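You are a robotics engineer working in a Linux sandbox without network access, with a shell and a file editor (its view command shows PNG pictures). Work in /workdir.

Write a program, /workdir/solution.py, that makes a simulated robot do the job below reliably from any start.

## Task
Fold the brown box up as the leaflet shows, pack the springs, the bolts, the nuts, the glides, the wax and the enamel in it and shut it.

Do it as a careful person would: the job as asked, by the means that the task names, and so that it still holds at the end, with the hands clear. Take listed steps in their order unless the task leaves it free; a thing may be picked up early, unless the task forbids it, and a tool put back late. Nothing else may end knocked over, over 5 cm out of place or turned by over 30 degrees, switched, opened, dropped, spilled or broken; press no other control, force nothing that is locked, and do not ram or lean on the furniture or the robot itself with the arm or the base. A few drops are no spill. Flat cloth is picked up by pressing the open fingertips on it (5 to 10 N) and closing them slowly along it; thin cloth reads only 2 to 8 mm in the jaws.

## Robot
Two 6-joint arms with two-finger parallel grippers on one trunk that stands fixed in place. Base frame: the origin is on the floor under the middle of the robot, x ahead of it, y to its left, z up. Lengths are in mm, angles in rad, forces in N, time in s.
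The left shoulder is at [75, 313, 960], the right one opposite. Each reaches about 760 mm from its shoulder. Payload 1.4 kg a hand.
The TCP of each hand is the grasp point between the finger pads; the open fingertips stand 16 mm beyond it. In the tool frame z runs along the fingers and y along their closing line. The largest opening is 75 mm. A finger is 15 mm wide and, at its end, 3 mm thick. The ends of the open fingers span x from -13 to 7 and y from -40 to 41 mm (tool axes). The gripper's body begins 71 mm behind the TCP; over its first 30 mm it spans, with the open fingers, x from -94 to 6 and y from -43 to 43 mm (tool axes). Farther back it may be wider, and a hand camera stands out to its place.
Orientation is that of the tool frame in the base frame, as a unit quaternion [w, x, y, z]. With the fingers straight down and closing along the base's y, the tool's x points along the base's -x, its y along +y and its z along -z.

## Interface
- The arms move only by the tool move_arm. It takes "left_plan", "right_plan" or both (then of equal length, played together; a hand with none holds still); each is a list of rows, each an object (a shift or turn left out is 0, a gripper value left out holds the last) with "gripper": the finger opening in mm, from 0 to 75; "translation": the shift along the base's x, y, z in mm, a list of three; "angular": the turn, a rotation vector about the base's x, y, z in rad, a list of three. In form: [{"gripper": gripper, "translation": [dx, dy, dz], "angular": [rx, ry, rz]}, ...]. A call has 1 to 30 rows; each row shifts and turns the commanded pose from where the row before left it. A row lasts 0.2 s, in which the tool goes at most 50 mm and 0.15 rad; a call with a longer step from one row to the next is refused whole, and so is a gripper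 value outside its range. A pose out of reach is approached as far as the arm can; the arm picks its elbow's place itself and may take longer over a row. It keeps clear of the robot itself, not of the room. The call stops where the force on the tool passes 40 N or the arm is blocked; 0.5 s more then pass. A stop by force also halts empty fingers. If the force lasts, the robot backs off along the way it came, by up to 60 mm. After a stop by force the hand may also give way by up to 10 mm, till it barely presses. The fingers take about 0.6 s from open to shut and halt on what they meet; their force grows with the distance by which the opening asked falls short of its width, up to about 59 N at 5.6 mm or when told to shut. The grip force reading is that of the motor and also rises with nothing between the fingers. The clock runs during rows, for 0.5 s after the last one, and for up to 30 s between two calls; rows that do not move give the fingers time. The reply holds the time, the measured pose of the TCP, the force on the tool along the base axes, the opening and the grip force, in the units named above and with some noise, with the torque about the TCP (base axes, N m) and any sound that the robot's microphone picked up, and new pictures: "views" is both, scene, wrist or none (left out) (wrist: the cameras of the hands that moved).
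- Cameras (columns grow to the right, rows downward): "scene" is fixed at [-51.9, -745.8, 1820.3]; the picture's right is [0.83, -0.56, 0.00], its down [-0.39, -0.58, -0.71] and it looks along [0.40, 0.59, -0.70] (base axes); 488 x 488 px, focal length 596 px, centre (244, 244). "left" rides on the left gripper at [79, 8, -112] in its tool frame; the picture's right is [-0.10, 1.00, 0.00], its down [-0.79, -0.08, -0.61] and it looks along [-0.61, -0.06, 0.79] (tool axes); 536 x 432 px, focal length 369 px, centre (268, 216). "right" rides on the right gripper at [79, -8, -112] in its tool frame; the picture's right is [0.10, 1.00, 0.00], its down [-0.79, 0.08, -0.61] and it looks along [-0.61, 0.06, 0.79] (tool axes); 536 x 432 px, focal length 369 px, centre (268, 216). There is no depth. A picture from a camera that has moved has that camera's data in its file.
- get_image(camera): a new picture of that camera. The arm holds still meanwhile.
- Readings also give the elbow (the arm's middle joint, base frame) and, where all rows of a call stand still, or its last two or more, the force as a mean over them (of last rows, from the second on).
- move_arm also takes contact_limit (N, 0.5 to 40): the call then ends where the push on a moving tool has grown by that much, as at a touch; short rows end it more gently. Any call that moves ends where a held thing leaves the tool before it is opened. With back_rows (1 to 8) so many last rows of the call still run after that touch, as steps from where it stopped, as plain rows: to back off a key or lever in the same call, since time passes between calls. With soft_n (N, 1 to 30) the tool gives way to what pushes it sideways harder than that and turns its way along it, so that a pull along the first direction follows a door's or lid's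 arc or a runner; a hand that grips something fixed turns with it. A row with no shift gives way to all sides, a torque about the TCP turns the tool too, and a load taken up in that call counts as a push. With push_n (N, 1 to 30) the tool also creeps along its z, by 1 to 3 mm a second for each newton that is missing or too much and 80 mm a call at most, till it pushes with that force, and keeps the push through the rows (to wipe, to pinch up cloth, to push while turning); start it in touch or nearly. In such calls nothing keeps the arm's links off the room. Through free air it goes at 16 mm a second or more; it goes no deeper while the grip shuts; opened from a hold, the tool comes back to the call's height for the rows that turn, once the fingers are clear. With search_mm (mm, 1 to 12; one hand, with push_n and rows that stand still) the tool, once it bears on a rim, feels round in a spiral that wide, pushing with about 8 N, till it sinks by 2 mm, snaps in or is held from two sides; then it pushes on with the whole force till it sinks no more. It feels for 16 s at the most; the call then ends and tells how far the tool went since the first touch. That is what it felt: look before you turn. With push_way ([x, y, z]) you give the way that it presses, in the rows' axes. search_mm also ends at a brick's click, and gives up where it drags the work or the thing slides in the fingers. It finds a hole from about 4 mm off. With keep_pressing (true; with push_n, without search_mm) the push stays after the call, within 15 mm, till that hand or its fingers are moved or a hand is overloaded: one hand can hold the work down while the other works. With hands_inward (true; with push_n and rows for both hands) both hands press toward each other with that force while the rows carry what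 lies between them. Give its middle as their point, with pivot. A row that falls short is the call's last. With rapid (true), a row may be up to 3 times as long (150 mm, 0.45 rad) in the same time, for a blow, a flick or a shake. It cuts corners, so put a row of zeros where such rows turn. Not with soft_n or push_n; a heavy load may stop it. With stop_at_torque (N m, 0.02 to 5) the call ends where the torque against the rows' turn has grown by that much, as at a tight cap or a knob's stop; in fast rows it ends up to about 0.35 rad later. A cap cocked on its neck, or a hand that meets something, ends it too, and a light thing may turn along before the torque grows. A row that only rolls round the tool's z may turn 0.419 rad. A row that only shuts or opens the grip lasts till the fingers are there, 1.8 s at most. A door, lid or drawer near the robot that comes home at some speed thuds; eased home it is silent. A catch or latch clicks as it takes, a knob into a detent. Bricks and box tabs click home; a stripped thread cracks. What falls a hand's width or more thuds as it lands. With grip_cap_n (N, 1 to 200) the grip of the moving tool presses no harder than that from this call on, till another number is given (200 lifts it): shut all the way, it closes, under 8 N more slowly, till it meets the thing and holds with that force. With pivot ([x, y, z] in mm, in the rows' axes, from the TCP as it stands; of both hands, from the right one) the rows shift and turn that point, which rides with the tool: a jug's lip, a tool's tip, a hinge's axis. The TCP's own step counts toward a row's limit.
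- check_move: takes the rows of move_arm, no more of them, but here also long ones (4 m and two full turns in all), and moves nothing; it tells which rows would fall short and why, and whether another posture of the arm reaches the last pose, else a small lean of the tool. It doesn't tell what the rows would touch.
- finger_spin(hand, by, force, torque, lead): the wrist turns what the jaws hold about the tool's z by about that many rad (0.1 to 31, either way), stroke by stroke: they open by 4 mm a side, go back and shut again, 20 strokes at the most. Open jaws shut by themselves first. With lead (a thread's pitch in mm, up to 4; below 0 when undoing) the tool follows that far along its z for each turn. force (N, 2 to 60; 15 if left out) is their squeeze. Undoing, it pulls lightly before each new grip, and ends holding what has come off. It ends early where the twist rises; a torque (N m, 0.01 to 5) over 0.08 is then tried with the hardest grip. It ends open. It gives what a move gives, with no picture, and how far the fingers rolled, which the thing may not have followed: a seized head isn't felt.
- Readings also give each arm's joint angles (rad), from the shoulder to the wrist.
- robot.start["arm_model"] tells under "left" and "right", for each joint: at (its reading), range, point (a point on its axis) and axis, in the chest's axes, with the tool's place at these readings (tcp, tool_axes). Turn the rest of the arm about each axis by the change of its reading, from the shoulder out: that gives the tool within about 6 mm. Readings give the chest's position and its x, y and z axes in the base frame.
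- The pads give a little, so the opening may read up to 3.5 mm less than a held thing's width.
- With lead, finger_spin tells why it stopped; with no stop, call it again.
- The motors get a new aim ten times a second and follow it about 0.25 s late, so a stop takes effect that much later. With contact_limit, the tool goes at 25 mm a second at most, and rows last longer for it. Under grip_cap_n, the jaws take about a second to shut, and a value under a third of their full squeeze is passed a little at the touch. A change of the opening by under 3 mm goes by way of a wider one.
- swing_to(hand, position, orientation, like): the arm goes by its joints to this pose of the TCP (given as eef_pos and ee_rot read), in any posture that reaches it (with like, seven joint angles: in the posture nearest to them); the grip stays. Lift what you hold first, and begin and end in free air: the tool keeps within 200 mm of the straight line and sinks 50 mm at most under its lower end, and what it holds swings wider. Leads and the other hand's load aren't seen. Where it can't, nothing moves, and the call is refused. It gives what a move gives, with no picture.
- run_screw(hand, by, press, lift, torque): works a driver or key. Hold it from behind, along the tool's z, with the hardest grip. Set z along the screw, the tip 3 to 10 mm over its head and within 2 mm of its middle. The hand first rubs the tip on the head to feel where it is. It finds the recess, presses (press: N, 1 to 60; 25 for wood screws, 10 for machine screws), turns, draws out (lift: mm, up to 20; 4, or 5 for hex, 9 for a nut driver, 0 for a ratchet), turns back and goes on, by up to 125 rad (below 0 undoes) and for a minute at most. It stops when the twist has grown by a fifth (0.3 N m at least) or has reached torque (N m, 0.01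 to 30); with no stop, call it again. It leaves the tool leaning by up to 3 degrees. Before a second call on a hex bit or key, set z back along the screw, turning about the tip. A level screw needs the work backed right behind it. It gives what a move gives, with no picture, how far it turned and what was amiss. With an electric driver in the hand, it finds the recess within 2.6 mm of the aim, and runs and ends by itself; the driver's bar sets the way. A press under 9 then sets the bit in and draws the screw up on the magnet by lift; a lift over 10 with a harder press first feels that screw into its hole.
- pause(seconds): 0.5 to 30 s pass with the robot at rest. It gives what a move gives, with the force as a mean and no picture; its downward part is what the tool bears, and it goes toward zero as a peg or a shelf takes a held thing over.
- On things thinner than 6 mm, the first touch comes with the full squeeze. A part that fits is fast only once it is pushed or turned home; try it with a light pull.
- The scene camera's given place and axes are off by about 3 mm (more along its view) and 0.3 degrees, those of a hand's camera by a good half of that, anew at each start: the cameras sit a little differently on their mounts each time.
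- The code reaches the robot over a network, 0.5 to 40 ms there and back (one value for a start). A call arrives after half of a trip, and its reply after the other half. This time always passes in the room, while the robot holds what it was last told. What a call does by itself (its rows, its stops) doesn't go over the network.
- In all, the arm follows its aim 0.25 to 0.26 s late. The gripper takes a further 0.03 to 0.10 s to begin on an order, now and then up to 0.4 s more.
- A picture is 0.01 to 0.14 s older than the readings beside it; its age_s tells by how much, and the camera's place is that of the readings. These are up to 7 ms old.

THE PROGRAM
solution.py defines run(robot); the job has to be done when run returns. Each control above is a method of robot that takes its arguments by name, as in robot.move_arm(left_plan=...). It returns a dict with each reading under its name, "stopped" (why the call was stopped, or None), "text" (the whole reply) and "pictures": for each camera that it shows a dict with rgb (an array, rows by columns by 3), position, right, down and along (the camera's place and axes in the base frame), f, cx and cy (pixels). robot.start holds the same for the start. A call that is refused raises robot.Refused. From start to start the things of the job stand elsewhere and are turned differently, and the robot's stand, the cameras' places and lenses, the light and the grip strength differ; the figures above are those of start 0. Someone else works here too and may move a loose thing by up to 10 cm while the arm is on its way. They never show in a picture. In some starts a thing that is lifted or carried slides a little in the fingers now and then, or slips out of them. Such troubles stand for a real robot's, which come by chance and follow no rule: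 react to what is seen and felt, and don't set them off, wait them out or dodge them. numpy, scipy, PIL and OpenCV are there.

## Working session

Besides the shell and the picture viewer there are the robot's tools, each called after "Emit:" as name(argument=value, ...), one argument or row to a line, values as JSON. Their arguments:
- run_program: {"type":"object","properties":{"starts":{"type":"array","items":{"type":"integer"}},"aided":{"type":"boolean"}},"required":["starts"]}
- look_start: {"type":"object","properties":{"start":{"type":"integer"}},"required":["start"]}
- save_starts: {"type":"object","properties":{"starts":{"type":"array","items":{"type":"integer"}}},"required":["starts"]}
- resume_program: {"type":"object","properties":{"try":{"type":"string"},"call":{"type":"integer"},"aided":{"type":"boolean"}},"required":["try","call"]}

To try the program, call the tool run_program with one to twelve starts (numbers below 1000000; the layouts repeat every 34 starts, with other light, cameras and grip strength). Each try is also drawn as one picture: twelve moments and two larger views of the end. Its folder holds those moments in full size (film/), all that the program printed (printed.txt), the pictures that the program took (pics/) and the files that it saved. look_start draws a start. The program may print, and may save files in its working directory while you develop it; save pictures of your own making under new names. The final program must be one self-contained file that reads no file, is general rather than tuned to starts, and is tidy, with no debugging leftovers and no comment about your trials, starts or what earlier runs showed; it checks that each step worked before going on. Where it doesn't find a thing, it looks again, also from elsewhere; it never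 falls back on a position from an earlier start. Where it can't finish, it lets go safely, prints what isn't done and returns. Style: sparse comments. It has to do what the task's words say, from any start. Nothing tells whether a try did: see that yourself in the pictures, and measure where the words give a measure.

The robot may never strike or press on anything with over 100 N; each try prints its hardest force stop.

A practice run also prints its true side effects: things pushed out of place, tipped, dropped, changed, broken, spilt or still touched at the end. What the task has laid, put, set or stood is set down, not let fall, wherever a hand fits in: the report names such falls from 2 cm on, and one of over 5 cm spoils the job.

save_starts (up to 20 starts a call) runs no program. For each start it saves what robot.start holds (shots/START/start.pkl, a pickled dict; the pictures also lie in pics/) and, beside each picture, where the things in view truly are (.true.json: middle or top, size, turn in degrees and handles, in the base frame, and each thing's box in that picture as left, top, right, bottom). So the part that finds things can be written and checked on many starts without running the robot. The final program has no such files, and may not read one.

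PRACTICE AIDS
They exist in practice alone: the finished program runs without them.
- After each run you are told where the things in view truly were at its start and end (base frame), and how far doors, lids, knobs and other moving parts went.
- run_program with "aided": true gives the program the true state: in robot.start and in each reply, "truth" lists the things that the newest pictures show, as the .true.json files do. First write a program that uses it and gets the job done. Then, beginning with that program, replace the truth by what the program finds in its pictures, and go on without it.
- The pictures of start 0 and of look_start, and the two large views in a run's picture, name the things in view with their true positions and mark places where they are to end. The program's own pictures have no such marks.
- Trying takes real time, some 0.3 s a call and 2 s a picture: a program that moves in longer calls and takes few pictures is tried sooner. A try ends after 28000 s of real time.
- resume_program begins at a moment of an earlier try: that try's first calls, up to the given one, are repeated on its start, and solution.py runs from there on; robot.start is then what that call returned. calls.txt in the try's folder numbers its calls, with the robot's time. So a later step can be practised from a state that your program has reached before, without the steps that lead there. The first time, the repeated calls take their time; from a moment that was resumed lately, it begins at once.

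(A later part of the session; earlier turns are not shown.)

```bash
cd /workdir/dev; cat rig3.py box.py plan.py
```

```text
FLEX = vec(0, 0.03, 0.11, 0.33, 0.53, 0)
PLAY = vec(0, 0.11, 0.15, 0.14, 0.12, 0)
MASSES = vec(1.2, 1.0, 0.45, 0.4, 0.7) * 9.81e-3
STIFF = vec(200, 330, 300, 12, 12, 9)
STICK = np.radians([.13, .25, .2, .5, .42, .55])
TIP = vec(0, 0, 16)
UP = vec(0, 0, 1)
OTHER = {'left': 'right', 'right': 'left'}


class Trouble(Exception):
    pass


def true_pose(side, q, x, load=0):
    """Where the tool truly is, given joint readings, the arm's calibration x and outside torques."""
    pts, axes, p, R = chain(side, q)
    cs = np.array([(pts[1] + pts[2]) / 2, (pts[2] + pts[3]) / 2, (pts[3] + pts[4]) / 2, pts[4] + R[:, 2] * 20, pts[4] + R @ vec(5, 0, 70)])
    t = np.zeros(6)
    for j in range(1, 6):
        d = MASSES[j - 1:] @ (cs[j - 1:] - pts[j])
        t[j] = d[0] * axes[j][1] - d[1] * axes[j][0]
    t = t - load
    p, R = fk(side, q + np.radians(x[:6] + FLEX * t + PLAY * np.tanh(t / .05)))
    B = turn(np.radians(x[9:12]))
    o = vec(60, 300 * SIGN[side], 920)
    return B @ (p - o) + o + x[6:9], B @ R


def unit(v):
    return np.asarray(v, float) / np.linalg.norm(v)


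def aim(z, x):
    z = unit(z)
    x = unit(vec(*x) - z * (z @ x))
    return np.array([x, np.cross(z, x), z]).T


def swivel(axis, deg):
    return turn(np.asarray(axis) * np.radians(deg))


def level(deg):
    return vec(np.cos(np.radians(deg)), np.sin(np.radians(deg)), 0)


class Way:
    """A hand's goal: the tool point `at` lies at p, with axes R, and pushes with `force`."""

    def __init__(self, p, R, grip=None, force=(0, 0, 0), at=TIP):
        self.p, self.R, self.grip, self.force, self.at = vec(*p), R, grip, vec(*force), vec(*at)

    def but(self, **kw):
        return Way(**{**self.__dict__, **kw})

    def by(self, d):
        return self.but(p=self.p + d)

    def slack(self):
        return self.but(force=(0, 0, 0))

    def tcp(self):
        return self.p - self.R @ self.at


class Rig:
    """Both arms, moved in a working frame with origin o and axes F."""

    def __init__(self, robot):
        self.robot = robot
        self.last = robot.start
        self.cal = {s: np.zeros(18) for s in SIGN}
        self.o, self.F = vec(0, 0, 0), np.eye(3)
        self.cmd = {s: self.read(s) for s in SIGN}
        self.aim = {s: self.q(s) for s in SIGN}
        self.drag = {s: np.zeros(6) for s in SIGN}
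        self.goal = {}
        self.sounds, self.slipped = [], False
        self.wall = max(leftmost(self.balls('left')) + 20, 510)

    def read(self, s):
        return vec(*self.last[s + '_eef_pos']), quat(self.last[s + '_ee_rot'])

    def q(self, s):
        return np.delete(self.last[s + '_joint angles'], 2)

    def balls(self, s):
        return arm_balls(s, self.q(s), self.last[s + '_grip_width'])

    def strain(self, s):
        return STIFF * (ik(s, *self.cmd[s])[0] - ik(s, *self.read(s))[0] - self.drag[s])

    def here(self, s, at=TIP, loaded=False):
        q = self.q(s)
        p, R = true_pose(s, q, self.cal[s], self.strain(s) if loaded else 0)
        p = p + self.read(s)[0] - fk(s, q)[0]
        return Way(self.F.T @ (p + R @ at - self.o), self.F.T @ R, at=at)

    def push(self, s, at=TIP):
        """The force that the tool exerts, from how far the joints trail their aims."""
        pts, axes, p, R = chain(s, self.q(s))
        doubt = STIFF * np.maximum(STICK, .004)
        J = np.cross(axes, p + R @ at - pts) / 1000
        return self.F.T @ np.linalg.lstsq(J / doubt[:, None], self.strain(s) / doubt, rcond=None)[0]

    def joints(self, s, w, rounds=3):
        """Joint readings at which the hand is truly at w, the torques for its push, and the margin of reach."""
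        R = self.F @ w.R
        p = self.F @ w.tcp() + self.o
        pr, Rr = p, R
        for _ in range(rounds):
            q = ik(s, pr, Rr)[0]
            pts, axes, p0, R0 = chain(s, q)
            tau = (np.cross(p0 + R0 @ w.at - pts, self.F @ w.force) * axes).sum(1) / 1000
            pt, Rt = true_pose(s, q, self.cal[s], tau)
            pr, Rr = p - (pt - p0), R0 @ Rt.T @ R
        q, m = ik(s, pr, Rr)
        return q, tau, m

    def command(self, s, w):
        q, tau, m = self.joints(s, w)
        if m < 0:
            print('  REACH', s, w.p, np.degrees(q), round(m, 2))
        if w is not self.goal.get(s):
            self.drag[s] = np.clip(self.drag[s] + 4 * (q - self.aim[s]), -STICK, STICK)
        self.aim[s], self.goal[s] = q, w
        return fk(s, q + tau / STIFF + self.drag[s])

    def guard(self, stations):
        """Refuses a move on which the arms would come too near each other."""
        now = {s: self.q(s) for s in SIGN}
        least = min(10, ball_gap(*[arm_balls(s, now[s]) for s in SIGN]) - 3)
        for station in stations:
            then = {**now, **{s: self.joints(s, w, 1)[0] for s, w in station.items()}}
            for k in (.33, .67, 1):
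                if ball_gap(*[arm_balls(s, now[s] + k * (then[s] - now[s])) for s in SIGN]) < least:
                    raise Trouble('the arms would meet')
            now = then

    def go(self, goals, step=35, rot=.12, rest=0, views='none', **kw):
        """Moves the hands through their lists of ways; False if the move ended early."""
        goals, self.slipped = {s: g if isinstance(g, list) else [g] for s, g in goals.items()}, False
        plans, passed = {s: [] for s in goals}, {s: [self.cmd[s]] for s in goals}
        count = max(len(g) for g in goals.values())
        self.guard([{s: g[min(k, len(g) - 1)] for s, g in goals.items()} for k in range(count)])
        for k in range(count):
            legs = {}
            for s, g in goals.items():
                w = g[min(k, len(g) - 1)]
                p, R = self.command(s, w)
                legs[s] = p - self.cmd[s][0], log(R @ self.cmd[s][1].T), w.grip
                self.cmd[s] = p, R
            n = int(max(1, *[np.ceil(max(np.linalg.norm(d) / step, np.linalg.norm(a) / rot)) for d, a, _ in legs.values()]))
            for s, (d, a, grip) in legs.items():
                row = {'translation': (d / n).tolist(), 'angular': (a / n).tolist()}
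                plans[s] += [row if grip is None else {**row, 'gripper': float(grip)}] * n
                p, R = passed[s][-1]
                passed[s] += [(p + d * (j + 1) / n, turn(a * (j + 1) / n) @ R) for j in range(n)]
        n = len(plans[s]) + rest
        for i in range(0, n, 30):
            rows = {s + '_plan': (p + [{}] * rest)[i:i + 30] for s, p in plans.items()}
            self.note(self.robot.move_arm(**rows, views=views if i + 30 >= n else 'none', **kw))
            short = [k for k in self.last if 'out of reach' in k]
            if self.last['stopped'] or short:
                print('  STOP', (self.last['stopped'] or '')[:70], [(k, self.last[k]) for k in short])
                if 'blocked' in (self.last['stopped'] or '') and leftmost(self.balls('left')) > self.wall - 45:
                    self.wall = leftmost(self.balls('left')) - 5
                self.slipped = 'held thing' in (self.last['stopped'] or '')
                done = i + int(re.search(r'row (\d+)', self.last['stopped'])[1]) if self.slipped else 0
                for s in SIGN:
                    self.pin(s, passed[s][min(done, len(passed[s]) - 1)] if self.slipped and s in goals else self.read(s))
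                return False
        return True

    def note(self, reply):
        self.last = reply
        self.sounds += re.findall('[a-z]+', str(reply.get('heard', '')))

    def pin(self, s, pose):
        """A stop leaves the commanded pose unknown; a swing to a stated pose close by settles it."""
        for p, R in (pose, self.read(s), (self.read(s)[0] + 3 * UP, self.read(s)[1])):
            try:
                self.note(self.robot.swing_to(hand=s, position=p.tolist(), orientation=np.roll(Rot.from_matrix(R).as_quat(), 1).tolist(), like=self.last[s + '_joint angles']))
            except self.robot.Refused as e:
                print('  refused', s, e)
                continue
            if not self.last['stopped']:
                self.cmd[s] = p, R
                return
        self.cmd[s] = self.read(s)

    def reach(self, s, ways, tol=1., **kw):
        """Goes to a pose in free air and works off what joint friction leaves."""
        ok = self.go({s: ways}, rest=3, **kw)
        w = self.goal[s]
        for _ in range(3):
            if not ok or abs(w.p - self.here(s, w.at).p).max() < tol:
                break
            e = self.aim[s] - ik(s, *self.read(s))[0]
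            fresh = np.where(e * self.drag[s] > 0, self.drag[s] + e, np.sign(e) * STICK * .8)
            self.drag[s] = np.where(abs(e) > vec(1, 1, 1.5, 2.5, 2.5, 5) * 1e-3, fresh, self.drag[s])
            ok = self.go({s: w}, rest=2)
        return ok

    def snap(self, hands, views):
        self.note(self.robot.move_arm(**{s + '_plan': [{}] for s in hands}, views=views))

    def wait(self, seconds):
        self.note(self.robot.pause(seconds=seconds))

    def show(self, label, s):
        g = self.goal[s]
        h = self.here(s, g.at, True)
        print(f'{self.robot.n} {label} {s[0]} at', h.p, 'err', h.p - g.p, np.degrees(log(h.R @ g.R.T)), 'push', self.push(s, g.at))


def both_halves(half):
    return half + [(-x, y) for x, y in half[::-1]]


def blank():
    """name: parent, hinge point, outward direction and outline, as the blank lies flat."""
    parts = {'base': (None, (0, 0), (0, 1), both_halves([(101.6, -96.6), (101.6, 96.3)])),
             'front': ('base', (0, 96.3), (0, 1), both_halves([(101, 96.3), (101, 149.5)])),
             'top': ('front', (0, 149.5), (0, 1), both_halves([(98.5, 149.5), (98, 156.3)])),
             'inner': ('top', (0, 156.3), (0, 1), both_halves([(97.8, 156.3), (96.8, 206.3)])),
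             'back': ('base', (0, -96.6), (0, -1), both_halves([(101, -149.7), (101, -96.6)])),
             'lid': ('back', (0, -149.7), (0, -1), both_halves([(97, -332.5), (97, -149.7)])),
             'flap': ('lid', (0, -332.5), (0, -1), both_halves([(81, -378), (92, -332.5)]))}
    for side, m in (('near', -1), ('far', 1)):
        def mirrored(points, n=1):
            return [(m * x, n * y) for x, y in points][::m * n]
        parts[side] = ('base', (m * 101.6, 0), (m, 0), mirrored([(101.6, -93.3), (154.7, -93.3), (154.7, 93.3), (101.6, 93.3)]))
        for end, n in (('front', 1), ('back', -1)):
            parts[f'{side} {end} ear'] = (side, (m * 128, n * 93.3), (0, n), mirrored([(104, 93.3), (152.8, 93.3), (152.8, 132), (142.3, 153.1), (104, 153.1)], n))
        parts[side + ' wing'] = ('lid', (m * 97, -255), (m, 0), mirrored([(97, -325.8), (142.3, -310), (142.4, -204), (122.8, -176.5), (108, -163), (97, -156)]))
    return {k: (p, vec(*h, 1.5), vec(*u, 0), np.array(o, float)) for k, (p, h, u, o) in parts.items()}


PARTS = blank()


def frames(angles):
    """Each panel's rotation and shift from the flat blank, for crease angles in degrees."""
    out = {}
    for name, (parent, hinge, u, _) in PARTS.items():
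        if parent is None:
            out[name] = np.eye(3), np.zeros(3)
        else:
            R, t = out[parent]
            Q = swivel(np.cross(u, UP), angles[name])
            out[name] = R @ Q, R @ (hinge - Q @ hinge) + t
    return out


def crease(angles, name):
    """A crease's middle, its flap's direction when unfolded, and the direction that the flap first moves in."""
    parent, hinge, u, _ = PARTS[name]
    R, t = frames(angles)[parent]
    return R @ hinge + t, R @ u, R @ UP


def span(name):
    _, hinge, u, outline = PARTS[name]
    return ((outline - hinge[:2]) @ u[:2]).max()


def grid(xs, ys, zs):
    return np.stack(np.meshgrid(xs, ys, zs), -1).reshape(-1, 3)


FINGER_RIBS = ((16, -6, 3), (6, -16, 5), (-6, -28, 7.5), (-18, -40, 10), (-30, -52, 14), (-45, -82, 20), (-60, -92, 25))
FINGER = np.array([(x, y, z) for z, back, thick in FINGER_RIBS for x in np.linspace(back, 6, 2 + int(-back / 22)) for y in (0, thick)])
PALM = np.r_[grid(np.linspace(-94, 6, 6), np.linspace(-45, 45, 5), (-71, -101)),
             [(-44 + 36 * np.cos(a), 36 * np.sin(a), z) for a in np.arange(8) * np.pi / 4 for z in (-122, -144)],
             grid((25, 48), (0,), (-110,)), grid((67, 99), (-22, 0, 22), (-102, -134))]
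HAND_BALLS = np.array([(-6, 0, 0, 18), (-22, 0, -38, 30), (-62, 0, -55, 32), (-44, 0, -125, 42), (35, 0, -110, 14), (60, 0, -114, 14), (83, 0, -118, 24)]
                      + [(x, y, -85, 33) for x in (-20, -68) for y in (-20, 20)])


def hand_cloud(grip):
    f = FINGER + (0, (grip or 0) / 2, 0)
    f[:, 1] = np.minimum(f[:, 1], 52)
    return np.r_[f, f * (1, -1, 1), PALM]


def arm_balls(side, q, grip=0):
    """Balls (x, y, z, radius) that cover an arm."""
    (_, shoulder, elbow, wrist, roll, _), axes, p, R = chain(side, q)
    across, motor = axes[1], axes[4] * SIGN[side]
    along = turn(across * FORE_BEND) @ unit(wrist - elbow)
    balls = [(*shoulder + (elbow - shoulder) * k, 34) for k in (.4, .55, .7, .85)]
    balls += [(*p + across * k, 36) for p in (elbow, (elbow + wrist - along * 170) / 2, wrist - along * 170) for k in (-20, 20)]
    balls += [(*wrist - along * k, 34) for k in (35, 70, 105, 140)]
    balls += [(*wrist, 42), (*(wrist + roll) / 2 + motor * 30, 40)] + [(*roll + motor * k, 37) for k in (0, 35, 70)]
    hand = HAND_BALLS + (0, 0, 0, (grip or 0) / 3) * (HAND_BALLS[:, 2:3] > -60)
    return np.r_[balls, np.c_[hand[:, :3] @ R.T + p, hand[:, 3]]]


def leftmost(balls):
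    return (balls[:, 1] + balls[:, 3]).max()


def ball_gap(a, b):
    return (cdist(a[:, :3], b[:, :3]) - a[:, 3:] - b[:, 3]).min()


def panel_gap(points, placed, skip=()):
    gap = 1e3
    for name, (R, t) in placed.items():
        if name not in skip:
            outline = PARTS[name][3]
            P = (points - t) @ R
            d = np.maximum(np.maximum((*outline.min(0), 0) - P, P - (*outline.max(0), 3)), 0)
            gap = min(gap, np.sqrt((d * d).sum(1).min()))
    return gap


def finger_skin():
    z, back, thick = np.array(FINGER_RIBS[::-1], float).T
    return np.array([(x, y, h) for h in np.arange(16, -50, -2.) for x in np.linspace(np.interp(h, z, back), 6, 5) for y in (0, np.interp(h, z, thick))])


SKIN = finger_skin()


def within(outline, P):
    edge = np.roll(outline, -1, 0) - outline
    side = edge[:, 0] * (P[:, 1, None] - outline[:, 1]) - edge[:, 1] * (P[:, 0, None] - outline[:, 0])
    return (side >= 0).all(1) | (side <= 0).all(1)


def touching(placed, name, spot, R, force, face=1, grip=0):
    """The way in which a hand, a fingertip over a spot of the flat blank, bears on that panel's outer (1) or inner (-1) face."""
    Q, t = placed[name]
    skin, tip = np.r_[SKIN, SKIN * (1, -1, 1)], TIP
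    if grip:
        finger = np.sign(R[2, 1])
        skin, tip = (SKIN + (0, grip / 2, 0)) * (1, finger, 1), TIP + (0, finger * grip / 2, 0)
    P = (skin - tip) @ R.T @ Q + (*spot, 0)
    k = np.argmax(np.where(within(PARTS[name][3], P), P[:, 2] * face, -1e3))
    return Way(Q @ (*P[k, :2], 1.5 - 1.5 * face) + t, R, grip, Q[:, 2] * face * force, skin[k])


class Planner:
    """Rates hand poses by the room (mm) that they leave to joint limits, the robot's stand, the wall, the leaflet, the box and loose items."""

    def __init__(self, rig, board, items):
        self.rig, self.board, self.items = rig, board, items

    def room(self, s, w, placed, skip=(), clear_of_tip=34):
        rig = self.rig
        q, tau, margin = rig.joints(s, w, 1)
        if margin < 0:
            return margin * 100 - 20, None
        aimed = q + tau / STIFF
        cloud = arm_balls(s, q, w.grip)
        if w.force.any():
            cloud = np.r_[cloud, arm_balls(s, aimed, w.grip)]
            margin = min(margin, ik(s, *fk(s, aimed))[1])
        stand = (np.hypot(np.maximum(cloud[:, 0] - 162, 0), np.maximum(cloud[:, 2] - 893, 0)) - cloud[:, 3])[cloud[:, 2] > 815].min()
        own = hand_cloud(w.grip)
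        hand = own @ w.R.T + w.tcp()
        loose = min([item.gaps(hand).min() for item in self.items if np.linalg.norm(item.c - w.p) < 220], default=99)
        hand = hand[own[:, 2] < 16 - clear_of_tip]
        world = hand @ rig.F.T + rig.o - self.board
        leaflet = (200 + .3 * world[:, 2] - world[:, 0])[abs(world[:, 1]) < 260].min(initial=99)
        room = min(margin * 100, stand - 6, (rig.wall - leftmost(cloud)) / 3, leaflet - 5, loose - 4, hand[:, 2].min() - 3, panel_gap(hand, placed, skip) - 2)
        return room, cloud

    def rate(self, s, path, **kw):
        """Least room along a list of (way, panel frames), and the points that the arm sweeps."""
        least, clouds = 15, []
        for w, placed in path:
            room, cloud = self.room(s, w, placed, **kw)
            least = min(least, room)
            if cloud is None or least < -5:
                return min(least, -6), None
            clouds.append(cloud)
        return least, np.concatenate(clouds)

    def best(self, options, **kw):
        """options: (cost, side, path, payload); gives the workable ones, best first, with room and swept points."""
        rated = []
        for cost, s, path, payload in sorted(options, key=lambda o: o[0]):
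            if len(rated) >= 24 and 15 - cost < sorted(r[0] for r in rated)[-24]:
                break
            room, cloud = self.rate(s, path, **kw)
            if cloud is not None:
                rated.append((room - cost, room, cost, s, cloud, payload))
        return sorted(rated, key=lambda r: -r[0])

    def holds(self, s, spots, shapes, force):
        """Ways of pressing a closed hand on one of the spots, clear of the box in all its shapes."""
        out = []
        for spot in spots:
            away = self.rig.F.T @ (self.rig.F @ spot + self.rig.o - (60, 300 * SIGN[s], 0))
            bearing = np.degrees(np.arctan2(away[1], away[0]))
            for tilt, off in [(0, 0)] + [(t, o) for t in (15, 28, 38, 47) for o in (-70, -35, 0, 35, 70)]:
                for roll in (-90, -45, 0, 45, 90):
                    R = swivel(np.cross(level(bearing + off), UP), tilt) @ aim(-UP, level(bearing + 180 + roll))
                    if R[2, 0] > .3:
                        continue
                    w = Way(spot, R, 0, (0, 0, -force), (-6 * np.clip(R[2, 0] * 8, -1, 1), 0, 16))
                    room, cloud = self.room(s, w, shapes[0], clear_of_tip=20)
                    if room > 0:
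                        hand = hand_cloud(0)
                        hand = hand[hand[:, 2] < -4] @ R.T + w.tcp()
                        room = min(room, 15, *[panel_gap(hand, placed) - 2 for placed in shapes])
                        out.append((room, tilt / 15, w, cloud))
        return out

    def pair(self, options, spots, shapes, force, **kw):
        """The best worker out of the options, with a way for the other hand to hold the blank meanwhile.

        spots(payload) lists (cost, place) for the holding hand."""
        best, known = (-1e9,), {}
        for score, room, cost, s, cloud, payload in self.best(options, **kw)[:24]:
            if score < best[0]:
                break
            for price, spot in spots(payload):
                key = (s, *spot)
                if score - price < best[0]:
                    continue
                if key not in known:
                    known[key] = self.holds(OTHER[s], [vec(*spot)], shapes, force)
                for space, lean, w, points in known[key]:
                    if min(room, space) - cost - price - lean > best[0]:
                        apart = (ball_gap(cloud, points) - 12) / 1.5
                        least = min(room, space, apart)
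                        best = max(best, (least - cost - price - lean - 20 * (least < 0), least, s, payload, w), key=lambda b: b[0])
        if len(best) == 1 or best[1] < -3:
            raise Trouble('no room for the hands')
        return best[1:]
```

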